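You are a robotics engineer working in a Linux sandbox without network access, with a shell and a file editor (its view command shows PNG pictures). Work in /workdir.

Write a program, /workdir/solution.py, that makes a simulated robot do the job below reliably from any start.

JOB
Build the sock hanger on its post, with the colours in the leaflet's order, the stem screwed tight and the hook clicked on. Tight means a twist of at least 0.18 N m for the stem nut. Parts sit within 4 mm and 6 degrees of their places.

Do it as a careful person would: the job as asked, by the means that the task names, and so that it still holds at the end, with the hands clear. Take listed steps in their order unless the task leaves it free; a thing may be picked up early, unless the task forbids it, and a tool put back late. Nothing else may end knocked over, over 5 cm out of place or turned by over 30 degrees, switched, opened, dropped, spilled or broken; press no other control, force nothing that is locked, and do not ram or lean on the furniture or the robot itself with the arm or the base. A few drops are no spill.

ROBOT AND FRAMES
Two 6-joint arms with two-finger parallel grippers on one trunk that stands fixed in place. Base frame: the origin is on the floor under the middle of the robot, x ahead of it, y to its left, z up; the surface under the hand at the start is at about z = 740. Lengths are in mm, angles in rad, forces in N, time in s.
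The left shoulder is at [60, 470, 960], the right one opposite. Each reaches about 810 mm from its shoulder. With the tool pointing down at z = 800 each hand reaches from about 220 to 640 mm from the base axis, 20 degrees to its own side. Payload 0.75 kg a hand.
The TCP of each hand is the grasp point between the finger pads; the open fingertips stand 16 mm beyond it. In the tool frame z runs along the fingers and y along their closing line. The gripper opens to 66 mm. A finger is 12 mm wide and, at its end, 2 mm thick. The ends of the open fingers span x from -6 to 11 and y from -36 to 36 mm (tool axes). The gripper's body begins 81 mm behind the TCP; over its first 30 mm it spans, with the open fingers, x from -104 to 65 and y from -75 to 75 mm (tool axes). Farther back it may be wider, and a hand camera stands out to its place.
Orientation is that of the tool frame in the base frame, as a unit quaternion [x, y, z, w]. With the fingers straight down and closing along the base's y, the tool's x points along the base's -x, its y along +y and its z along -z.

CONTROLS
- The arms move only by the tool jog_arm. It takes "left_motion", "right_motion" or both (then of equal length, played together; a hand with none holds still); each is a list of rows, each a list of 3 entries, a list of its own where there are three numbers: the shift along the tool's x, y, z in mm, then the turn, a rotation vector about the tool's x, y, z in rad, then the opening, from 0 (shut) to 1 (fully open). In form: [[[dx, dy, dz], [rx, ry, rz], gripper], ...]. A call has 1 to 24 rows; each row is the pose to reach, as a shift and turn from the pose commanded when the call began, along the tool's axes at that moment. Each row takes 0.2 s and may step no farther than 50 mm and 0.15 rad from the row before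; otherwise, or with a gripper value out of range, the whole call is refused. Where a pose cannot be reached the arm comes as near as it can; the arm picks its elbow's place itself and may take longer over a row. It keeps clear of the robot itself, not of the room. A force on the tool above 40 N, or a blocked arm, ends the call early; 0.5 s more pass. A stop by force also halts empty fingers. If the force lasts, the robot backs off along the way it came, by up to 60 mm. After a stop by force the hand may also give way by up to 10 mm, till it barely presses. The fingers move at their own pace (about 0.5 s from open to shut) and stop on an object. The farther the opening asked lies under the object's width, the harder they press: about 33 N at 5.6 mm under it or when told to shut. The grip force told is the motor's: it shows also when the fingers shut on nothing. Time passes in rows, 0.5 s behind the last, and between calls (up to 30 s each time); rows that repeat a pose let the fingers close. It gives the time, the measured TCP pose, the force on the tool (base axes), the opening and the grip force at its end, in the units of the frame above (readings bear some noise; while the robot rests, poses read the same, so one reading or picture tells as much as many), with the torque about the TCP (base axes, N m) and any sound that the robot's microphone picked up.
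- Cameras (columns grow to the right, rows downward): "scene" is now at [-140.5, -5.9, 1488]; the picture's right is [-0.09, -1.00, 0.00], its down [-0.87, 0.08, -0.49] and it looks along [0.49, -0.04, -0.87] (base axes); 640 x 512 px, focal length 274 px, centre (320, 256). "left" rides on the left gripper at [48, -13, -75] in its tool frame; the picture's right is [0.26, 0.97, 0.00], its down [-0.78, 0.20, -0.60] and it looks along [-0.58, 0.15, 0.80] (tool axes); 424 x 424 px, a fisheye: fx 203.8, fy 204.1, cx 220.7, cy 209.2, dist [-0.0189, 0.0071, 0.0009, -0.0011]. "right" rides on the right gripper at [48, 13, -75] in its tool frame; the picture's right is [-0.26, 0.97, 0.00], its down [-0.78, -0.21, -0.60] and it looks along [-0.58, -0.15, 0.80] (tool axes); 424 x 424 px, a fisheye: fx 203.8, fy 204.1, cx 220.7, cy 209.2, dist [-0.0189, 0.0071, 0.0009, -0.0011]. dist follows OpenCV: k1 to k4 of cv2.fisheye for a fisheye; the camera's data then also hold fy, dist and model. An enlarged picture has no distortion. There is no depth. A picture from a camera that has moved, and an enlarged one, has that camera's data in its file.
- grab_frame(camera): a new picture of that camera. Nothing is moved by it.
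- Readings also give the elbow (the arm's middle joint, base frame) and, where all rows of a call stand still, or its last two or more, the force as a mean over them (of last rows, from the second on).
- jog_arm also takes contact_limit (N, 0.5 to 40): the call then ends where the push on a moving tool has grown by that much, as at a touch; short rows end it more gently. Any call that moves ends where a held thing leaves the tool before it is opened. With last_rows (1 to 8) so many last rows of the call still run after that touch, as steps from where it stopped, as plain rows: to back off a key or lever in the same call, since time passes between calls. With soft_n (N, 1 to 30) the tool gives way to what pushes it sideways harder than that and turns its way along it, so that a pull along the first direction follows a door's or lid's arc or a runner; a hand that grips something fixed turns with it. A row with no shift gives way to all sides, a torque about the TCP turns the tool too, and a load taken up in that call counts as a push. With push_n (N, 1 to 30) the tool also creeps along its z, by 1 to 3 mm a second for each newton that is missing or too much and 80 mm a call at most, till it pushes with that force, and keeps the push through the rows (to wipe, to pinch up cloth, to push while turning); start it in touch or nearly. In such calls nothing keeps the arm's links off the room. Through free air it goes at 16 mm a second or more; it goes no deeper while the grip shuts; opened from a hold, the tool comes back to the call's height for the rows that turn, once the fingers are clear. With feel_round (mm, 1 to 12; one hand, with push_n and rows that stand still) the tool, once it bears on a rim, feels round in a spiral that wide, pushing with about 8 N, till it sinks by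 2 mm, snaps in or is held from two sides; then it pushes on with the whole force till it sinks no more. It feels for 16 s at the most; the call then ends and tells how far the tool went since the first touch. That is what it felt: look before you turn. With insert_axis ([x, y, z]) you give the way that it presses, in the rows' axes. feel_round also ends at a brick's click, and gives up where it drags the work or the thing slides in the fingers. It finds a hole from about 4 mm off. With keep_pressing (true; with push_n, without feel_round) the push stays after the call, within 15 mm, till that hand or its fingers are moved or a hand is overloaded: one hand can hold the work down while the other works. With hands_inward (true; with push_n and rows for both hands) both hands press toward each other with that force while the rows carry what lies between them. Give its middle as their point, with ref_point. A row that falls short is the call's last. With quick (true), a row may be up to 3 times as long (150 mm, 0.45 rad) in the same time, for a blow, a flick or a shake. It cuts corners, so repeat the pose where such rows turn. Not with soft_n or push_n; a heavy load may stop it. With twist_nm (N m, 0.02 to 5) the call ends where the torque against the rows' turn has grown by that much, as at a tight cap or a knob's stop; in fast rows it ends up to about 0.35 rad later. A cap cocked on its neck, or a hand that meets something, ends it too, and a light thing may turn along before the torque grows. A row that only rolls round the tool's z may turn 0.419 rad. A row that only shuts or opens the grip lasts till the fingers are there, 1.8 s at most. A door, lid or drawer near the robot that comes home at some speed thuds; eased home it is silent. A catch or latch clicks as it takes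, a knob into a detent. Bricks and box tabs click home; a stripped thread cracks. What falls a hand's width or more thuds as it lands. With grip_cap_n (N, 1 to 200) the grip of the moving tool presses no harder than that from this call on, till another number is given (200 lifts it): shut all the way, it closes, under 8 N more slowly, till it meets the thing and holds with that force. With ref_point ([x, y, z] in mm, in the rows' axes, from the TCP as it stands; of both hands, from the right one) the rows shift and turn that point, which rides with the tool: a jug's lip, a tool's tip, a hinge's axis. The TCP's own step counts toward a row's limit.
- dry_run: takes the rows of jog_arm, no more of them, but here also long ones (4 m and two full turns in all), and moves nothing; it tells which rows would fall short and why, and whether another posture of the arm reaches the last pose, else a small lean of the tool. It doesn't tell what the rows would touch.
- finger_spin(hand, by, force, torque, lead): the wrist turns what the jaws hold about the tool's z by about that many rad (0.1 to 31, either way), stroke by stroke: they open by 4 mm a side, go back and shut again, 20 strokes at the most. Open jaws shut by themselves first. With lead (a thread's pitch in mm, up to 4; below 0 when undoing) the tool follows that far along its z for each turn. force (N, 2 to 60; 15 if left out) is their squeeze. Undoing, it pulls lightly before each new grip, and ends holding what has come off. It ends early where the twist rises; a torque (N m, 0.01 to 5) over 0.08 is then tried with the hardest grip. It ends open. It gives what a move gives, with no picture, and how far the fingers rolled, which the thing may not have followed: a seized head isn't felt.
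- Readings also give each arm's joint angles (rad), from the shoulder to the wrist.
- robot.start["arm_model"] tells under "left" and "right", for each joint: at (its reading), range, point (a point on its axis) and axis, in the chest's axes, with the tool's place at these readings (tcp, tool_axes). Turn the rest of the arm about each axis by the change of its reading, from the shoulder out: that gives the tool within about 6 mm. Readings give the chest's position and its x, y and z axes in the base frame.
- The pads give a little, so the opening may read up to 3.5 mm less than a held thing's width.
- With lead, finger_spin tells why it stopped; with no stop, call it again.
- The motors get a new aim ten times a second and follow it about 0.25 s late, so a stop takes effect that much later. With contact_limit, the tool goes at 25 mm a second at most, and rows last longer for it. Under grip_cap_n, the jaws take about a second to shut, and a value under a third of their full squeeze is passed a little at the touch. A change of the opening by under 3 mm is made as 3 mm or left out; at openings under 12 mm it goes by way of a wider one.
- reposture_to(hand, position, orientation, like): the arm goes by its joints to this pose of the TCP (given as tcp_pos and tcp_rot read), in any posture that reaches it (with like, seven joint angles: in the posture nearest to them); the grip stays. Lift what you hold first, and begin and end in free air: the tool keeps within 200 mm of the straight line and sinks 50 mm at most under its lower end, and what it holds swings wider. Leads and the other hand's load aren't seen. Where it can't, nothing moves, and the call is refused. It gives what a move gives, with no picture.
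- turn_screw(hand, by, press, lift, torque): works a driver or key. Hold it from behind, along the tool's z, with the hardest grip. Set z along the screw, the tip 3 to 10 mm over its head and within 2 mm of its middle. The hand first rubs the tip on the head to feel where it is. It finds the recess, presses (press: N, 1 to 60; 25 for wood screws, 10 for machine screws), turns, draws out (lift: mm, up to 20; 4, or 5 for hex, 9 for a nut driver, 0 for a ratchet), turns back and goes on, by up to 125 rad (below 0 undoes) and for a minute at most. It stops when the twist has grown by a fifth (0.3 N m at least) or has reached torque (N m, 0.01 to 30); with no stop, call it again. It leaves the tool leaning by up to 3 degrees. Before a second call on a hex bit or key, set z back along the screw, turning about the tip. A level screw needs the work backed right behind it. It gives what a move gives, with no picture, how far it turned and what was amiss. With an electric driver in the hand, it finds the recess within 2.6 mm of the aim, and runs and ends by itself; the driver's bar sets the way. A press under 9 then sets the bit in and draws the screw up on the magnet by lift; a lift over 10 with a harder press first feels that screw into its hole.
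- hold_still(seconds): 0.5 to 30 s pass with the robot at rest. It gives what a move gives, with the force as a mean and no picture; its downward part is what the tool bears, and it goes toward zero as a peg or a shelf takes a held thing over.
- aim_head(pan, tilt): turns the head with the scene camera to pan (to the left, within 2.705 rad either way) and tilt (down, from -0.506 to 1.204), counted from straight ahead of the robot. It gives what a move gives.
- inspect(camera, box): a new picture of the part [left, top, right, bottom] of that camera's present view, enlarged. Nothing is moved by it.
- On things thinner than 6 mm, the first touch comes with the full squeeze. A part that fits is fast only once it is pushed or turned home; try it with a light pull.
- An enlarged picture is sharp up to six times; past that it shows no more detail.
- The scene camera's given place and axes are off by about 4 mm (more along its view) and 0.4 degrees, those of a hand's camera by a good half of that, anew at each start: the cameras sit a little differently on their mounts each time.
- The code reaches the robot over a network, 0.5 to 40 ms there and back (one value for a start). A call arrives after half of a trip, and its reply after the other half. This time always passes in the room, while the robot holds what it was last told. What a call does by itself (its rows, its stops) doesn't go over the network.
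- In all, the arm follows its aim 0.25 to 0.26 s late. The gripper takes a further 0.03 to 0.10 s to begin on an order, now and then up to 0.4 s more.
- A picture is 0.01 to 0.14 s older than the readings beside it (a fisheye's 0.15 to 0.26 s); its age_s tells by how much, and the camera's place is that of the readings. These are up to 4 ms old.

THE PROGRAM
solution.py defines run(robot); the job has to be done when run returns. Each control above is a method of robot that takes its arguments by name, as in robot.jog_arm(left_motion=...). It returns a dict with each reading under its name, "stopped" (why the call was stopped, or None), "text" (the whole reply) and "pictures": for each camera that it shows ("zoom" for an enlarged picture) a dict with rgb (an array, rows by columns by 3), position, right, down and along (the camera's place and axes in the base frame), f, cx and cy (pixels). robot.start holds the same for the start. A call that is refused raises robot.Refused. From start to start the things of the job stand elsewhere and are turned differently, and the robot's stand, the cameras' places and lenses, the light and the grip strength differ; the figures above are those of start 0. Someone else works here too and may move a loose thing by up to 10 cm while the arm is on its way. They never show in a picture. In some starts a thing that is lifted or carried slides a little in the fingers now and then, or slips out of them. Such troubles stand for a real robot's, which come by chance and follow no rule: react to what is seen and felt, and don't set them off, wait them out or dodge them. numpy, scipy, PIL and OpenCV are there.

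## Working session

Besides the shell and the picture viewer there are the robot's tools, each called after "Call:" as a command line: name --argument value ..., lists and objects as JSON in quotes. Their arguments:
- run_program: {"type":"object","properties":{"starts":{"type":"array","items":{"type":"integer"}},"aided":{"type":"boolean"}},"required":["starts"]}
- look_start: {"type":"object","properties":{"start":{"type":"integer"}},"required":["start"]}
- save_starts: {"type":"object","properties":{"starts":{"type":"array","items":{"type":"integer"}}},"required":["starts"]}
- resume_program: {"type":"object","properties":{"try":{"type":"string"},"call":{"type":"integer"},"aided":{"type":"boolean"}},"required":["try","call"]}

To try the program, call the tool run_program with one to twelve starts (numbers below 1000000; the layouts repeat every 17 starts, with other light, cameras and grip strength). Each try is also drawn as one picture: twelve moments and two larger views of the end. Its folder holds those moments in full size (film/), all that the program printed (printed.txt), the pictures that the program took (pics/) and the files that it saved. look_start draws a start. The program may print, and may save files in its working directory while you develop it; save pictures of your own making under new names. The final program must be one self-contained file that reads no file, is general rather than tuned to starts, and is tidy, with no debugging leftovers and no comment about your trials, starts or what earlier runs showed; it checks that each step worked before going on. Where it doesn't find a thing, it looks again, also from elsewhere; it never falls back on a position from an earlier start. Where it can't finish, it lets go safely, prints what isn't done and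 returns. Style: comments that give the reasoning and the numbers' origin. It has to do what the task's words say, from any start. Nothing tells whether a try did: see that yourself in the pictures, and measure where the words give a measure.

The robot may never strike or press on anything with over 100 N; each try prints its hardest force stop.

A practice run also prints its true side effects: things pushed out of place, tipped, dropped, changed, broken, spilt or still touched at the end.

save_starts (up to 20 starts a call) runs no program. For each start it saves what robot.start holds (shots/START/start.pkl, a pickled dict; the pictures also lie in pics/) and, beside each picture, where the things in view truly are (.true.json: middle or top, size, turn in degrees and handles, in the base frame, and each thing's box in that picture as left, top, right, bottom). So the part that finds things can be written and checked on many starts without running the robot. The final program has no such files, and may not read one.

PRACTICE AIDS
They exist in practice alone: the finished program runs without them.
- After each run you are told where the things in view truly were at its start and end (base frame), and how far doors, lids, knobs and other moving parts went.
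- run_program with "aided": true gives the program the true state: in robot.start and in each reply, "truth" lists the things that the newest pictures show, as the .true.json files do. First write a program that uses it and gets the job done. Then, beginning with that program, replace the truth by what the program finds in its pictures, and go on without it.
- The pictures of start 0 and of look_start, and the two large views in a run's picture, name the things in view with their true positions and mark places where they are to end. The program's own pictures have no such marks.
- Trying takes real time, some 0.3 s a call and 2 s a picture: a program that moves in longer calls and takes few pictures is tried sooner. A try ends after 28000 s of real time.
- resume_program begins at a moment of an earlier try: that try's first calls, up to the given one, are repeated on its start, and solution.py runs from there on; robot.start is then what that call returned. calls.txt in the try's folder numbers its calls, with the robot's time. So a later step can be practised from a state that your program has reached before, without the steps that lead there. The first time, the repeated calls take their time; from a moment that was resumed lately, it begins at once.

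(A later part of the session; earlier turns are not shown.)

Call:
run_program --starts '[345,347,344,349,350,351,352,353,354,355,356]'

```text
start 345: the program ran to its end; ended at 1449 s after 958 calls; force stops 0; side effects: none; picture: runs/036_start345/film.png
truly, at the start (base frame, mm): blue peg arm middle [440.0, 337.0, 785.0], turned -25.0 degrees; green peg arm middle [408.0, -252.0, 785.0], turned -3.0 degrees; yellow peg arm middle [477.0, 417.0, 785.0], turned -25.0 degrees; pink peg arm middle [403.0, -340.0, 785.0], turned -3.0 degrees; blue peg arm middle [411.0, -208.0, 785.0], turned -3.0 degrees; green peg arm middle [459.0, 377.0, 785.0], turned -25.0 degrees; yellow peg arm middle [405.0, -296.0, 785.0], turned -3.0 degrees; pink peg arm middle [421.0, 297.0, 785.0], turned -25.0 degrees; locking disc middle [590.0, 183.0, 749.0], turned 163.0 degrees; stem nut middle [637.0, -377.0, 754.0], turned -96.0 degrees; swivel hook middle [481.0, -127.0, 747.0], turned 91.0 degrees; arm rack middle [381.0, -272.0, 774.0], turned -93.0 degrees; eight-sided hub middle [530.0, 50.0, 831.0], turned -90.0 degrees; arm rack middle [426.0, 368.0, 774.0], turned -115.0 degrees; peg board middle [615.0, -260.0, 751.0], turned -90.0 degrees
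truly, at the end (base frame, mm): blue peg arm middle [532.0, 146.0, 799.0], turned 89.0 degrees; green peg arm middle [597.0, -19.0, 799.0], turned -46.0 degrees; yellow peg arm middle [434.0, 52.0, 799.0], turned 179.0 degrees; pink peg arm middle [461.0, -17.0, 799.0], turned -136.0 degrees; blue peg arm middle [529.0, -46.0, 799.0], turned -91.0 degrees; green peg arm middle [463.0, 119.0, 799.0], turned 134.0 degrees; yellow peg arm middle [626.0, 49.0, 799.0], turned -1.0 degrees; pink peg arm middle [599.0, 117.0, 799.0], turned 44.0 degrees; locking disc middle [529.0, 51.0, 846.0], turned 145.0 degrees; stem nut middle [530.0, 50.0, 888.0], turned -96.0 degrees; swivel hook middle [530.0, 50.0, 952.0], turned 161.0 degrees; arm rack middle [428.0, 365.0, 774.0], turned -116.0 degrees; arm rack middle [386.0, -274.0, 774.0], turned -93.0 degrees; peg board middle [615.0, -260.0, 751.0], turned -90.0 degrees
The stem nut is down, and tightened with 0.50 N m.
The sock hanger is built.

start 347: the program ran to its end; ended at 1367 s after 901 calls; force stops 0; side effects: none; picture: runs/036_start347/film.png
truly, at the start (base frame, mm): blue peg arm middle [446.0, 342.0, 785.0], turned 22.0 degrees; green peg arm middle [367.0, -245.0, 785.0], turned 10.0 degrees; yellow peg arm middle [413.0, 423.0, 785.0], turned 22.0 degrees; pink peg arm middle [383.0, -332.0, 785.0], turned 10.0 degrees; blue peg arm middle [359.0, -202.0, 785.0], turned 10.0 degrees; green peg arm middle [429.0, 383.0, 785.0], turned 22.0 degrees; yellow peg arm middle [375.0, -289.0, 785.0], turned 10.0 degrees; pink peg arm middle [462.0, 301.0, 785.0], turned 22.0 degrees; locking disc middle [596.0, 165.0, 749.0], turned -121.0 degrees; stem nut middle [614.0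, -59.0, 754.0], turned 161.0 degrees; swivel hook middle [532.0, -312.0, 753.0], turned -39.0 degrees; eight-sided hub middle [480.0, 50.0, 831.0], turned -90.0 degrees; arm rack middle [346.0, -272.0, 774.0], turned -80.0 degrees; peg board middle [582.0, -232.0, 751.0], turned -108.0 degrees; arm rack middle [414.0, 353.0, 774.0], turned -68.0 degrees
truly, at the end (base frame, mm): blue peg arm middle [482.0, 146.0, 799.0], turned 89.0 degrees; green peg arm middle [546.0, -20.0, 799.0], turned -46.0 degrees; yellow peg arm middle [576.0, 48.0, 799.0], turned -1.0 degrees; pink peg arm middle [410.0, -17.0, 799.0], turned -136.0 degrees; blue peg arm middle [477.0, -46.0, 799.0], turned -91.0 degrees; green peg arm middle [413.0, 119.0, 799.0], turned 134.0 degrees; yellow peg arm middle [384.0, 52.0, 799.0], turned 179.0 degrees; pink peg arm middle [549.0, 116.0, 799.0], turned 44.0 degrees; locking disc middle [480.0, 50.0, 846.0], turned -68.0 degrees; stem nut middle [480.0, 50.0, 888.0], turned -108.0 degrees; swivel hook middle [480.0, 50.0, 952.0], turned 112.0 degrees; arm rack middle [418.0, 351.0, 774.0], turned -68.0 degrees; arm rack middle [353.0, -264.0, 774.0], turned -79.0 degrees; peg board middle [582.0, -232.0, 751.0], turned -108.0 degrees
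The stem nut is down, and tightened with 0.44 N m.
The sock hanger is built.

start 344: the program ran to its end; ended at 1613 s after 1097 calls; force stops 0; side effects: none; picture: runs/036_start344/film.png
truly, at the start (base frame, mm): blue peg arm middle [417.0, 259.0, 785.0], turned 4.0 degrees; green peg arm middle [363.0, -227.0, 785.0], turned 15.0 degrees; yellow peg arm middle [411.0, 347.0, 785.0], turned 4.0 degrees; pink peg arm middle [387.0, -312.0, 785.0], turned 15.0 degrees; blue peg arm middle [352.0, -184.0, 785.0], turned 15.0 degrees; green peg arm middle [414.0, 303.0, 785.0], turned 4.0 degrees; yellow peg arm middle [375.0, -269.0, 785.0], turned 15.0 degrees; pink peg arm middle [420.0, 215.0, 785.0], turned 4.0 degrees; locking disc middle [563.0, 191.0, 749.0], turned 75.0 degrees; stem nut middle [406.0, -121.0, 754.0], turned 173.0 degrees; swivel hook middle [532.0, -397.0, 747.0], turned 134.0 degrees; arm rack middle [344.0, -255.0, 774.0], turned -75.0 degrees; eight-sided hub middle [480.0, 50.0, 831.0], turned -90.0 degrees; arm rack middle [390.0, 279.0, 774.0], turned -86.0 degrees; peg board middle [565.0, -260.0, 751.0], turned -90.0 degrees
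truly, at the end (base frame, mm): blue peg arm middle [482.0, 146.0, 799.0], turned 89.0 degrees; green peg arm middle [547.0, -19.0, 799.0], turned -46.0 degrees; yellow peg arm middle [576.0, 49.0, 799.0], turned -1.0 degrees; pink peg arm middle [411.0, -17.0, 799.0], turned -136.0 degrees; blue peg arm middle [478.0, -46.0, 799.0], turned -91.0 degrees; green peg arm middle [413.0, 119.0, 799.0], turned 134.0 degrees; yellow peg arm middle [384.0, 52.0, 799.0], turned 179.0 degrees; pink peg arm middle [549.0, 117.0, 799.0], turned 44.0 degrees; locking disc middle [480.0, 51.0, 846.0], turned 67.0 degrees; stem nut middle [480.0, 50.0, 888.0], turned -110.0 degrees; swivel hook middle [480.0, 50.0, 952.0], turned 110.0 degrees; arm rack middle [392.0, 287.0, 774.0], turned -84.0 degrees; arm rack middle [350.0, -253.0, 774.0], turned -74.0 degrees; peg board middle [565.0, -260.0, 751.0], turned -90.0 degrees
Trying again, since the pink peg arm has slid in the fingers.
Trying again, since the pink peg arm has slid in the fingers.
The stem nut is down, and tightened with 0.50 N m.
The sock hanger is built.

start 349: the program ran to its end; ended at 1629 s after 972 calls; force stops 0; side effects: none; picture: runs/036_start349/film.png
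truly, at the start (base frame, mm): blue peg arm middle [400.0, 193.0, 785.0], turned 27.0 degrees; green peg arm middle [407.0, -284.0, 785.0], turned -14.0 degrees; yellow peg arm middle [361.0, 272.0, 785.0], turned 27.0 degrees; pink peg arm middle [386.0, -370.0, 785.0], turned -14.0 degrees; blue peg arm middle [418.0, -242.0, 785.0], turned -14.0 degrees; green peg arm middle [381.0, 232.0, 785.0], turned 27.0 degrees; yellow peg arm middle [397.0, -327.0, 785.0], turned -14.0 degrees; pink peg arm middle [420.0, 154.0, 785.0], turned 27.0 degrees; locking disc middle [542.0, 262.0, 749.0], turned 73.0 degrees; stem nut middle [416.0, -490.0, 754.0], turned 43.0 degrees; swivel hook middle [694.0, -259.0, 747.0], turned 130.0 degrees; arm rack middle [367.0, 201.0, 774.0], turned -63.0 degrees; eight-sided hub middle [480.0, -50.0, 831.0], turned -90.0 degrees; arm rack middle [377.0, -299.0, 774.0], turned -104.0 degrees
truly, at the end (base frame, mm): blue peg arm middle [501.0, 75.0, 809.0], turned 82.0 degrees; green peg arm middle [545.0, -97.0, 809.0], turned -53.0 degrees; yellow peg arm middle [361.0, 272.0, 785.0], turned 26.0 degrees; pink peg arm middle [388.0, -370.0, 785.0], turned -14.0 degrees; blue peg arm middle [473.0, -115.0, 809.0], turned -98.0 degrees; green peg arm middle [430.0, 57.0, 809.0], turned 127.0 degrees; yellow peg arm middle [542.0, -582.0, 776.0], turned 30.0 degrees; pink peg arm middle [420.0, 154.0, 785.0], turned 26.0 degrees; locking disc middle [542.0, 262.0, 749.0], turned 73.0 degrees; stem nut middle [416.0, -490.0, 754.0], turned 43.0 degrees; swivel hook middle [694.0, -259.0, 747.0], turned 130.0 degrees; arm rack middle [379.0, -300.0, 774.0], turned -104.0 degrees; peg board middle [565.0, -360.0, 751.0], turned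 -90.0 degrees; arm rack middle [368.0, 202.0, 774.0], turned -64.0 degrees
Trying again, since the left hand is hemmed in.
Trying again, since the green peg arm has slid in the fingers.
Trying again, since the green peg arm has slid in the fingers.
Trying again, since the cameras do not find the yellow peg arm over its seat.
Trying again, since the yellow peg arm has slid in the fingers.
Trying again, since the yellow peg arm has slid in the fingers.
Trying again, since the yellow peg arm has slid in the fingers.
Trying again, since the yellow peg arm has slid in the fingers.
Giving up, since the cameras do not find the yellow peg arm over its seat.
Not done: yellow peg arm, pink peg arm, yellow peg arm, pink peg arm, disc, stem nut, hook

start 350: the program ran to its end; ended at 1365 s after 919 calls; force stops 0; side effects: none; picture: runs/036_start350/film.png
truly, at the start (base frame, mm): blue peg arm middle [425.0, 284.0, 785.0], turned 6.0 degrees; green peg arm middle [351.0, -315.0, 785.0], turned -2.0 degrees; yellow peg arm middle [416.0, 371.0, 785.0], turned 6.0 degrees; pink peg arm middle [348.0, -403.0, 785.0], turned -2.0 degrees; blue peg arm middle [353.0, -271.0, 785.0], turned -2.0 degrees; green peg arm middle [421.0, 328.0, 785.0], turned 6.0 degrees; yellow peg arm middle [350.0, -359.0, 785.0], turned -2.0 degrees; pink peg arm middle [429.0, 240.0, 785.0], turned 6.0 degrees; locking disc middle [539.0, 67.0, 749.0], turned 26.0 degrees; stem nut middle [534.0, -447.0, 754.0], turned 63.0 degrees; swivel hook middle [290.0, -162.0, 747.0], turned 129.0 degrees; arm rack middle [397.0, 303.0, 774.0], turned -84.0 degrees; eight-sided hub middle [430.0, 0.0, 831.0], turned -90.0 degrees; arm rack middle [325.0, -336.0, 774.0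], turned -92.0 degrees; peg board middle [515.0, -310.0, 751.0], turned -90.0 degrees; leaflet middle [749.0, 114.0, 873.0], turned -94.0 degrees
truly, at the end (base frame, mm): blue peg arm middle [433.0, 96.0, 799.0], turned 88.0 degrees; green peg arm middle [496.0, -70.0, 799.0], turned -46.0 degrees; yellow peg arm middle [334.0, 3.0, 799.0], turned 179.0 degrees; pink peg arm middle [360.0, -66.0, 799.0], turned -136.0 degrees; blue peg arm middle [427.0, -96.0, 799.0], turned -91.0 degrees; green peg arm middle [364.0, 70.0, 799.0], turned 134.0 degrees; yellow peg arm middle [526.0, -2.0, 799.0], turned -1.0 degrees; pink peg arm middle [500.0, 66.0, 799.0], turned 44.0 degrees; locking disc middle [430.0, 0.0, 846.0], turned -70.0 degrees; stem nut middle [430.0, 0.0, 888.0], turned 164.0 degrees; swivel hook middle [430.0, 0.0, 952.0], turned 91.0 degrees; arm rack middle [330.0, -334.0, 774.0], turned -92.0 degrees; arm rack middle [400.0, 302.0, 774.0], turned -85.0 degrees; peg board middle [515.0, -310.0, 751.0], turned -90.0 degrees
Trying again, since the right hand is hemmed in.
The stem nut is down, and tightened with 0.26 N m.
The sock hanger is built.

start 351: the program ran to its end; ended at 1284 s after 838 calls; force stops 0; side effects: none; picture: runs/036_start351/film.png
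truly, at the start (base frame, mm): blue peg arm middle [361.0, 307.0, 785.0], turned -1.0 degrees; green peg arm middle [360.0, -264.0, 785.0], turned -2.0 degrees; yellow peg arm middle [362.0, 395.0, 785.0], turned -1.0 degrees; pink peg arm middle [357.0, -352.0, 785.0], turned -2.0 degrees; blue peg arm middle [361.0, -220.0, 785.0], turned -2.0 degrees; green peg arm middle [361.0, 351.0, 785.0], turned -1.0 degrees; yellow peg arm middle [358.0, -308.0, 785.0], turned -2.0 degrees; pink peg arm middle [361.0, 263.0, 785.0], turned -1.0 degrees; locking disc middle [615.0, 296.0, 749.0], turned -81.0 degrees; stem nut middle [314.0, -405.0, 754.0], turned 112.0 degrees; swivel hook middle [572.0, -201.0, 753.0], turned 87.0 degrees; eight-sided hub middle [480.0, 50.0, 831.0], turned -90.0 degrees; arm rack middle [333.0, -285.0, 774.0], turned -92.0 degrees; arm rack middle [336.0, 329.0, 774.0], turned -91.0 degrees
truly, at the end (base frame, mm): blue peg arm middle [482.0, 146.0, 799.0], turned 89.0 degrees; green peg arm middle [546.0, -20.0, 799.0], turned -46.0 degrees; yellow peg arm middle [576.0, 48.0, 799.0], turned -1.0 degrees; pink peg arm middle [410.0, -16.0, 799.0], turned -136.0 degrees; blue peg arm middle [477.0, -46.0, 799.0], turned -91.0 degrees; green peg arm middle [413.0, 120.0, 799.0], turned 134.0 degrees; yellow peg arm middle [384.0, 52.0, 799.0], turned 179.0 degrees; pink peg arm middle [550.0, 116.0, 799.0], turned 44.0 degrees; locking disc middle [480.0, 50.0, 846.0], turned -77.0 degrees; stem nut middle [480.0, 50.0, 888.0], turned -96.0 degrees; swivel hook middle [480.0, 50.0, 952.0], turned 120.0 degrees; arm rack middle [336.0, 323.0, 774.0], turned -90.0 degrees; arm rack middle [338.0, -283.0, 774.0], turned -91.0 degrees
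The stem nut is down, and tightened with 0.32 N m.
The sock hanger is built.

start 352: the program ran to its end; ended at 1295 s after 854 calls; force stops 0; side effects: none; picture: runs/036_start352/film.png
truly, at the start (base frame, mm): blue peg arm middle [362.0, 320.0, 785.0], turned -4.0 degrees; green peg arm middle [370.0, -252.0, 785.0], turned -3.0 degrees; yellow peg arm middle [368.0, 408.0, 785.0], turned -4.0 degrees; pink peg arm middle [365.0, -340.0, 785.0], turned -3.0 degrees; blue peg arm middle [372.0, -208.0, 785.0], turned -3.0 degrees; green peg arm middle [365.0, 364.0, 785.0], turned -4.0 degrees; yellow peg arm middle [368.0, -296.0, 785.0], turned -3.0 degrees; pink peg arm middle [358.0, 276.0, 785.0], turned -4.0 degrees; locking disc middle [511.0, 306.0, 749.0], turned 91.0 degrees; stem nut middle [274.0, -101.0, 754.0], turned -113.0 degrees; swivel hook middle [343.0, -70.0, 747.0], turned -47.0 degrees; eight-sided hub middle [430.0, 50.0, 831.0], turned -90.0 degrees; arm rack middle [343.0, -273.0, 774.0], turned -93.0 degrees; arm rack middle [338.0, 344.0, 774.0], turned -94.0 degrees; peg board middle [515.0, -260.0, 751.0], turned -90.0 degrees
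truly, at the end (base frame, mm): blue peg arm middle [432.0, 146.0, 799.0], turned 89.0 degrees; green peg arm middle [363.0, 119.0, 799.0], turned 134.0 degrees; yellow peg arm middle [526.0, 48.0, 799.0], turned -1.0 degrees; pink peg arm middle [360.0, -17.0, 799.0], turned -136.0 degrees; blue peg arm middle [428.0, -46.0, 799.0], turned -91.0 degrees; green peg arm middle [496.0, -19.0, 799.0], turned -46.0 degrees; yellow peg arm middle [334.0, 52.0, 799.0], turned 179.0 degrees; pink peg arm middle [499.0, 117.0, 799.0], turned 44.0 degrees; locking disc middle [429.0, 51.0, 846.0], turned 99.0 degrees; stem nut middle [430.0, 50.0, 888.0], turned -96.0 degrees; swivel hook middle [430.0, 50.0, 952.0], turned -161.0 degrees; arm rack middle [341.0, 340.0, 774.0], turned -94.0 degrees; arm rack middle [347.0, -273.0, 774.0], turned -92.0 degrees; peg board middle [515.0, -260.0, 751.0], turned -90.0 degrees
The stem nut is down, and tightened with 0.35 N m.
Trying again, since the hook has slid in the fingers.
The sock hanger is built.

start 353: the program ran to its end; ended at 1319 s after 895 calls; force stops 0; side effects: none; picture: runs/036_start353/film.png
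truly, at the start (base frame, mm): blue peg arm middle [442.0, 212.0, 785.0], turned 22.0 degrees; green peg arm middle [377.0, -203.0, 785.0], turned -8.0 degrees; yellow peg arm middle [409.0, 294.0, 785.0], turned 22.0 degrees; pink peg arm middle [364.0, -290.0, 785.0], turned -8.0 degrees; blue peg arm middle [383.0, -160.0, 785.0], turned -8.0 degrees; green peg arm middle [425.0, 253.0, 785.0], turned 22.0 degrees; yellow peg arm middle [371.0, -247.0, 785.0], turned -8.0 degrees; pink peg arm middle [459.0, 172.0, 785.0], turned 22.0 degrees; locking disc middle [640.0, 174.0, 749.0], turned 55.0 degrees; stem nut middle [537.0, -111.0, 754.0], turned -51.0 degrees; swivel hook middle [658.0, -315.0, 747.0], turned -113.0 degrees; arm rack middle [348.0, -221.0, 774.0], turned -98.0 degrees; eight-sided hub middle [480.0, 50.0, 831.0], turned -90.0 degrees; arm rack middle [410.0, 223.0, 774.0], turned -68.0 degrees; peg board middle [565.0, -260.0, 751.0], turned -90.0 degrees
truly, at the end (base frame, mm): blue peg arm middle [483.0, 146.0, 799.0], turned 88.0 degrees; green peg arm middle [546.0, -20.0, 799.0], turned -47.0 degrees; yellow peg arm middle [576.0, 47.0, 799.0], turned -2.0 degrees; pink peg arm middle [410.0, -16.0, 799.0], turned -137.0 degrees; blue peg arm middle [477.0, -46.0, 799.0], turned -92.0 degrees; green peg arm middle [414.0, 120.0, 799.0], turned 133.0 degrees; yellow peg arm middle [384.0, 52.0, 799.0], turned 178.0 degrees; pink peg arm middle [550.0, 116.0, 799.0], turned 43.0 degrees; locking disc middle [480.0, 50.0, 846.0], turned -44.0 degrees; stem nut middle [480.0, 50.0, 888.0], turned -162.0 degrees; swivel hook middle [480.0, 50.0, 952.0], turned -180.0 degrees; arm rack middle [396.0, 258.0, 774.0], turned -52.0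 degrees; arm rack middle [352.0, -223.0, 774.0], turned -99.0 degrees; peg board middle [565.0, -260.0, 751.0], turned -90.0 degrees
The stem nut is down, and tightened with 0.46 N m.
Trying again, since the hook has slid in the fingers.
The sock hanger is built.

start 354: the program ran to its end; ended at 1363 s after 917 calls; force stops 0; side effects: none; picture: runs/036_start354/film.png
truly, at the start (base frame, mm): blue peg arm middle [472.0, 195.0, 785.0], turned -6.0 degrees; green peg arm middle [470.0, -251.0, 785.0], turned -1.0 degrees; yellow peg arm middle [481.0, 283.0, 785.0], turned -6.0 degrees; pink peg arm middle [469.0, -339.0, 785.0], turned -1.0 degrees; blue peg arm middle [471.0, -207.0, 785.0], turned -1.0 degrees; green peg arm middle [476.0, 239.0, 785.0], turned -6.0 degrees; yellow peg arm middle [469.0, -295.0, 785.0], turned -1.0 degrees; pink peg arm middle [467.0, 152.0, 785.0], turned -6.0 degrees; locking disc middle [368.0, -6.0, 749.0], turned 137.0 degrees; stem nut middle [324.0, -228.0, 754.0], turned 34.0 degrees; swivel hook middle [575.0, -275.0, 751.0], turned -128.0 degrees; eight-sided hub middle [480.0, -50.0, 831.0], turned -90.0 degrees; arm rack middle [444.0, -273.0, 774.0], turned -91.0 degrees; arm rack middle [449.0, 220.0, 774.0], turned -96.0 degrees; peg board middle [639.0, -275.0, 751.0], turned -91.0 degrees
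truly, at the end (base frame, mm): blue peg arm middle [480.0, 46.0, 799.0], turned 90.0 degrees; green peg arm middle [547.0, -119.0, 799.0], turned -45.0 degrees; yellow peg arm middle [383.0, -50.0, 799.0], turned 180.0 degrees; pink peg arm middle [411.0, -118.0, 799.0], turned -135.0 degrees; blue peg arm middle [479.0, -147.0, 799.0], turned -90.0 degrees; green peg arm middle [412.0, 18.0, 799.0], turned 135.0 degrees; yellow peg arm middle [576.0, -51.0, 799.0], turned 0.0 degrees; pink peg arm middle [548.0, 18.0, 799.0], turned 45.0 degrees; locking disc middle [480.0, -50.0, 846.0], turned -161.0 degrees; stem nut middle [480.0, -50.0, 888.0], turned 60.0 degrees; swivel hook middle [480.0, -50.0, 952.0], turned -160.0 degrees; arm rack middle [445.0, -272.0, 774.0], turned -91.0 degrees; arm rack middle [450.0, 219.0, 774.0], turned -96.0 degrees
The stem nut is down, and tightened with 0.25 N m.
The sock hanger is built.

start 355: the program ran to its end; ended at 1302 s after 868 calls; force stops 0; side effects: none; picture: runs/036_start355/film.png
truly, at the start (base frame, mm): blue peg arm middle [420.0, 268.0, 785.0], turned -1.0 degrees; green peg arm middle [468.0, -358.0, 785.0], turned 8.0 degrees; yellow peg arm middle [421.0, 356.0, 785.0], turned -1.0 degrees; pink peg arm middle [481.0, -445.0, 785.0], turned 8.0 degrees; blue peg arm middle [462.0, -314.0, 785.0], turned 8.0 degrees; green peg arm middle [421.0, 312.0, 785.0], turned -1.0 degrees; yellow peg arm middle [474.0, -401.0, 785.0], turned 8.0 degrees; pink peg arm middle [419.0, 224.0, 785.0], turned -1.0 degrees; locking disc middle [562.0, 304.0, 749.0], turned 172.0 degrees; stem nut middle [624.0, -209.0, 754.0], turned 54.0 degrees; swivel hook middle [712.0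, -383.0, 747.0], turned -1.0 degrees; eight-sided hub middle [530.0, -50.0, 831.0], turned -90.0 degrees; arm rack middle [395.0, 291.0, 774.0], turned -91.0 degrees; arm rack middle [446.0, -383.0, 774.0], turned -82.0 degrees
truly, at the end (base frame, mm): blue peg arm middle [532.0, 46.0, 799.0], turned 89.0 degrees; green peg arm middle [596.0, -120.0, 799.0], turned -46.0 degrees; yellow peg arm middle [626.0, -53.0, 799.0], turned -1.0 degrees; pink peg arm middle [460.0, -117.0, 799.0], turned -136.0 degrees; blue peg arm middle [528.0, -146.0, 799.0], turned -91.0 degrees; green peg arm middle [464.0, 19.0, 799.0], turned 134.0 degrees; yellow peg arm middle [434.0, -48.0, 799.0], turned 178.0 degrees; pink peg arm middle [599.0, 16.0, 799.0], turned 44.0 degrees; locking disc middle [530.0, -50.0, 846.0], turned 173.0 degrees; stem nut middle [530.0, -50.0, 888.0], turned 86.0 degrees; swivel hook middle [530.0, -50.0, 952.0], turned 161.0 degrees; arm rack middle [450.0, -380.0, 774.0], turned -81.0 degrees; arm rack middle [397.0, 290.0, 774.0], turned -91.0 degrees; peg board middle [618.0, -325.0, 751.0], turned -105.0 degrees
The stem nut is down, and tightened with 0.57 N m.
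The sock hanger is built.

start 356: the program ran to its end; ended at 1434 s after 982 calls; force stops 0; side effects: none; picture: runs/036_start356/film.png
truly, at the start (base frame, mm): blue peg arm middle [470.0, 233.0, 785.0], turned -15.0 degrees; green peg arm middle [403.0, -395.0, 785.0], turned -36.0 degrees; yellow peg arm middle [493.0, 318.0, 785.0], turned -15.0 degrees; pink peg arm middle [351.0, -466.0, 785.0], turned -36.0 degrees; blue peg arm middle [430.0, -360.0, 785.0], turned -36.0 degrees; green peg arm middle [482.0, 275.0, 785.0], turned -15.0 degrees; yellow peg arm middle [377.0, -431.0, 785.0], turned -36.0 degrees; pink peg arm middle [459.0, 190.0, 785.0], turned -15.0 degrees; locking disc middle [682.0, 247.0, 749.0], turned 77.0 degrees; stem nut middle [446.0, -135.0, 754.0], turned -37.0 degrees; swivel hook middle [579.0, -188.0, 747.0], turned 2.0 degrees; eight-sided hub middle [480.0, -50.0, 831.0], turned -90.0 degrees; arm rack middle [370.0, -398.0, 774.0], turned -126.0 degrees; arm rack middle [451.0, 260.0, 774.0], turned -105.0 degrees; peg board middle [565.0, -360.0, 751.0], turned -90.0 degrees
truly, at the end (base frame, mm): blue peg arm middle [482.0, 46.0, 799.0], turned 89.0 degrees; green peg arm middle [547.0, -119.0, 799.0], turned -46.0 degrees; yellow peg arm middle [384.0, -48.0, 799.0], turned 179.0 degrees; pink peg arm middle [411.0, -117.0, 799.0], turned -136.0 degrees; blue peg arm middle [479.0, -146.0, 799.0], turned -91.0 degrees; green peg arm middle [413.0, 19.0, 799.0], turned 134.0 degrees; yellow peg arm middle [576.0, -52.0, 799.0], turned -1.0 degrees; pink peg arm middle [549.0, 17.0, 799.0], turned 44.0 degrees; locking disc middle [479.0, -50.0, 846.0], turned -5.0 degrees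; stem nut middle [480.0, -50.0, 888.0], turned -172.0 degrees; swivel hook middle [480.0, -50.0, 952.0], turned 89.0 degrees; arm rack middle [373.0, -397.0, 774.0], turned -126.0 degrees; arm rack middle [453.0, 257.0, 774.0], turned -105.0 degrees; peg board middle [565.0, -360.0, 751.0], turned -90.0 degrees
The stem nut is down, and tightened with 0.34 N m.
The sock hanger is built.
```

```bash
cd /workdir; grep -n -E "TROUBLE|HEARD|WEDGED" runs/036_start349/say.txt | head -30; awk '$1>=330 && $1<=800' runs/036_start349/say.txt | cut -c1-190 | head -150
```

```text
78: 359 TROUBLE the left hand is hemmed in 
89: 434 TROUBLE the green peg arm has slid in the fingers 
103: 550 TROUBLE the green peg arm has slid in the fingers 
223:1170 TROUBLE the cameras do not find the yellow peg arm over its seat 
241:1258 TROUBLE the yellow peg arm has slid in the fingers 
265:1426 TROUBLE the yellow peg arm has slid in the fingers 
278:1489 TROUBLE the yellow peg arm has slid in the fingers 
287:1552 TROUBLE the yellow peg arm has slid in the fingers 
301:1591 TROUBLE the cameras do not find the yellow peg arm over its seat 
 331   corner [ 1.89 -1.3  -5.55] mm [0. 0. 0.] deg
 335   corner [ 1.38 -0.87 -4.06] mm [0. 0. 0.] deg
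 336   corner [ 1.57 -0.23 -4.56] mm [0. 0. 0.] deg
 336   deep [ 1.56 -0.77 17.44] mm [ 0.46  0.43 -0.9 ] deg
 338 measure [0.65 0.35 0.2  0.78] [ 75 116   8 285] tool [-0.32 -0.9   8.97] mm [ 4.52  0.7  -4.6 ] deg part [-1.15  4.46 -1.77] mm [ 2.76 -0.04  1.16] deg
 338 slid 0.72 36 [-0.86  0.8  -0.29] mm [ 1.99  0.09 -1.9 ] deg
 338 measure [0.65 0.35 0.15 0.78] [ 79 121   9 283] tool [0.46 0.65 8.1 ] mm [ 5.68 -1.59 -3.12] deg part [-1.45  3.38 -0.42] mm [3.23 2.2  1.56] deg
 348 watch 0 15
 355 measure [0.71 0.78 0.08 0.68] [ 85 220  20 238] tool [10.01  1.4  -4.66] mm [ 0.41 -1.48  2.19] deg part [0.22 0.36 4.24] mm [-0.08 -0.8   0.11] deg
 359 way 8 [1.53 1.73 1.81 2.01 2.33]
 359 TROUBLE the left hand is hemmed in 
 374 way 0 [1.95 2.15 2.75]
 376 watch 255 15
 384 measure [0.65 0.73 0.22 0.72] [ 87  99  31 288] tool [-6.79  8.53 -6.73] mm [-3.71  1.66 -0.03] deg part [-1.23  0.69 -2.27] mm [-4.22 -3.18 -1.73] deg
 391 measure [0.68 0.75 0.2  0.68] [ 70 128  22 308] tool [-2.3   6.91 -7.9 ] mm [-0.15 -1.03 -0.72] deg part [ 1.93 -6.4   7.38] mm [0.2  2.32 0.16] deg
 403 watch 345 15
 412 measure2 [0.77 0.57 0.7  0.24] [129  48 313 243] tool [-2.78 -7.12 -2.7 ] mm [ 1.68 -1.9   1.27] deg part [ 1.26 -1.18 -0.62] mm [-0.15 -1.17  0.27] deg
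 412 slid 0.21 89 [1.23 1.44 5.78] mm [-0.08  5.65 -0.18] deg
 412 measure2 [0.78 0.42 0.7  0.24] [134  66 313 235] tool [-5.25 -6.56  0.64] mm [ 1.69 -1.29  2.12] deg part [-1.25  0.55  1.01] mm [2.97 2.37 1.54] deg
 427 watch 285 15
 434 measure2 [0.77 0.73 0.7  0.71] [126  49 312 343] tool [-2.94 -6.6  -2.8 ] mm [ 1.99 -2.23  1.2 ] deg part [ 1.18 -0.98 -0.7 ] mm [-0.06 -1.3   0.24] deg
 434 TROUBLE the green peg arm has slid in the fingers 
 467 plan green peg arm right [10,9/+5o] 2.3 
 475 sight green peg arm 2 0.78 [-5.91 -2.63 -5.2 ] mm [ 1.06 -2.21 -0.45] deg
 481 close right width 11.2 [ 1.55  0.21 -2.95] mm [-0.28  0.09 -0.01] deg
 483 way 0 [1.95 2.15 2.75]
 493 watch 255 15
 501 measure [0.55 0.73 0.27 0.73] [ 68 122  38 320] tool [-9.58  2.03 -4.74] mm [-2.26  2.58 -0.17] deg part [-3.65  2.6  -0.73] mm [-0.19 -0.31  0.34] deg
 508 measure [0.59 0.72 0.31 0.69] [ 70 136   9 309] tool [-2.06  7.5  -5.55] mm [-2.82 -0.11 -0.04] deg part [ 2.34 -6.04  6.61] mm [0.95 1.39 0.57] deg
 520 watch 345 15
 530 measure2 [0.77 0.34 0.72 0.23] [121  48 308 230] tool [-0.99 -3.41 -0.33] mm [ 1.75 -1.9   1.5 ] deg part [ 0.81 -0.51  0.04] mm [ 0.26 -0.9   0.45] deg
 530 slid 0.22 55 [ 6.02  0.18 -3.63] mm [ 0.45 18.33  0.05] deg
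 530 measure2 [0.78 0.36 0.72 0.24] [121  48 305 236] tool [-4.36 -0.36 -2.72] mm [ 3.43 -0.42  1.95] deg part [-5.68  5.72 -1.08] mm [11.07 10.77  3.23] deg
 545 watch 285 45
 550 measure2 [0.77 0.68 0.71 0.75] [120  34 307 301] tool [-1.13 -4.12 -0.34] mm [ 1.9  -1.94  1.16] deg part [ 0.93 -0.66  0.08] mm [ 0.23 -0.98  0.31] deg
 550 TROUBLE the green peg arm has slid in the fingers 
 561 pass left [96,7/-60o] 0.0
 576 sight green peg arm 2 0.72 [-2.66 -3.35 -3.33] mm [ 1.29 -4.58 -0.65] deg
 583 close left width 11.0 [-0.43 -0.51 -0.04] mm [-0.02 -0.1  -0.24] deg
 586 pass right [10,9/+5o] 2.0
 597 sight green peg arm 2 0.79 [ 1.75 -0.67 -2.98] mm [-0.53  0.    0.31] deg
 603 close right width 10.9 [-0.25 -0.01  1.66] mm [-0.04 -0.04  0.07] deg
 607 way 0 [1.95 2.15 2.75]
 620 watch 255 15
 628 measure [0.55 0.69 0.15 0.72] [ 68 140  38 322] tool [-6.98  2.18 -2.66] mm [-1.99  0.82  0.69] deg part [-5.28  4.2  -0.87] mm [0.44 0.66 0.46] deg
 636 measure [0.66 0.71 0.47 0.72] [ 55 157  25 304] tool [-3.65  1.67 -4.93] mm [ 0.92 -0.96  0.56] deg part [ 3.59 -4.92  2.92] mm [-0.11 -0.28 -0.06] deg
 647 watch 345 15
 658 measure2 [0.71 0.62 0.71 0.65] [161  90 308 240] tool [ 0.42  0.88 -1.67] mm [ 0.03 -0.25  0.91] deg part [-0.07  0.37 -0.76] mm [0.2  0.09 0.37] deg
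 664 measure [0.63 0.69 0.12 0.65] [ 78 107  16 255] tool [ 3.69 -0.03 -0.58] mm [ 0.85  5.01 -1.75] deg part [ 0.98 -2.08  2.19] mm [-1.43 -1.87 -0.25] deg
 664 watch 285 45
 680 measure2 [0.73 0.77 0.65 0.77] [107 105 253 306] tool [-3.97  0.   -0.86] mm [ 1.28 -1.89  0.15] deg part [-0.35  0.8  -0.33] mm [ 0.01 -0.93 -0.03] deg
 686   corner [ 3.26  1.78 -4.43] mm [0. 0. 0.] deg
 688   corner [-2.37 -4.48 -6.42] mm [0. 0. 0.] deg
 691   corner [ -8.51  -8.72 -12.27] mm [0. 0. 0.] deg
 692   corner [ -7.09 -12.54 -21.82] mm [0. 0. 0.] deg
 692   deep [ -7.18 -11.99  -0.11] mm [-2.04  0.56  0.31] deg
 693 measure [0.73 0.51 0.28 0.72] [ 72   8  22 218] tool [12.1   2.25 -0.26] mm [ 0.46 -2.56 -0.76] deg part [ 3.13 -3.8   5.64] mm [ 1.15  1.6  -1.08] deg
 693 slid 0.00 78 [ 0.24 -0.24 -4.07] mm [ -0.06 -23.23   0.17] deg
 693 measure [0.71 0.32 0.31 0.73] [ 72  13  23 239] tool [12.78  3.24 -0.41] mm [ 0.29 -2.28  1.46] deg part [ 3.39 -4.18  6.15] mm [-8.38 -9.31  1.07] deg
 703 measure [0.44 0.67 0.55 0.75] [118 131  96 290] tool [-1.3  -7.71 -0.17] mm [ 5.87  1.31 -0.45] deg part [ 0.62 -0.38 -3.06] mm [-0.43  0.92  0.28] deg
 703   seated green peg arm True [0.75 0.26 1.49] mm [-0.95  0.35  0.28] deg
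 714 watch 255 25
 723 measure [0.78 0.76 0.73 0.69] [125 110 228 234] tool [  0.02  -1.55 -10.28] mm [ 9.49 -0.14 -0.7 ] deg part [-0.08  0.44 -0.47] mm [ 2.07 -1.13 -0.06] deg
 732 measure [0.79 0.77 0.78 0.72] [142 103 279 238] tool [-0.39  0.09 -0.73] mm [0.7  0.16 0.28] deg part [-0.2   0.04 -0.3 ] mm [ 0.78 -0.01 -0.24] deg
 732   seated green peg arm True [0.24 0.32 0.72] mm [ 1.87  1.55 -0.03] deg
 732 plan green peg arm left [3,9/-20o] 2.1 
 746 sight green peg arm 2 0.78 [-1.41 -1.22  3.35] mm [-0.27 -0.67 -0.11] deg
 752 close left width 10.9 [-0.72  0.13  0.06] mm [ 0.   -0.21  0.09] deg
 754   rack 1430 0.91 0.01 [9.5, -7.4, -2.9]
 756 way 12 [1.27 1.29 1.54 1.56 2.07 2.07]
 766 watch 75 15
 772 measure [0.71 0.76 0.66 0.74] [ 86 163 126 226] tool [ 0.32 -1.75 -4.56] mm [ 8.89 -0.11 -0.55] deg part [-1.3   1.05 -0.73] mm [-0.13  0.11  0.34] deg
 780 measure [0.73 0.74 0.7  0.73] [ 91 147 133 216] tool [ 0.4  -0.52  0.17] mm [0.71 0.24 0.24] deg part [-0.05 -0.11  0.16] mm [-0.37 -0.54 -0.27] deg
 780 watch 15 15
 793 measure2 [0.71 0.74 0.71 0.27] [151 118 221 212] tool [-2.14 -0.29 -2.77] mm [-1.9   1.26  0.82] deg part [-0.71  0.01 -1.09] mm [-0.72  0.46  0.27] deg
 793 slid 0.75 112 [ 3.51  1.84 -5.94] mm [ 2.86 -6.71 -3.62] deg
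 793 measure2 [0.73 0.73 0.71 0.25] [143 118 220 211] tool [ 1.09 -3.13 -5.35] mm [-1.51  2.8   0.8 ] deg part [-2.07  1.31 -2.19] mm [2.75 4.63 1.4 ] deg
 793 watch 105 45
```

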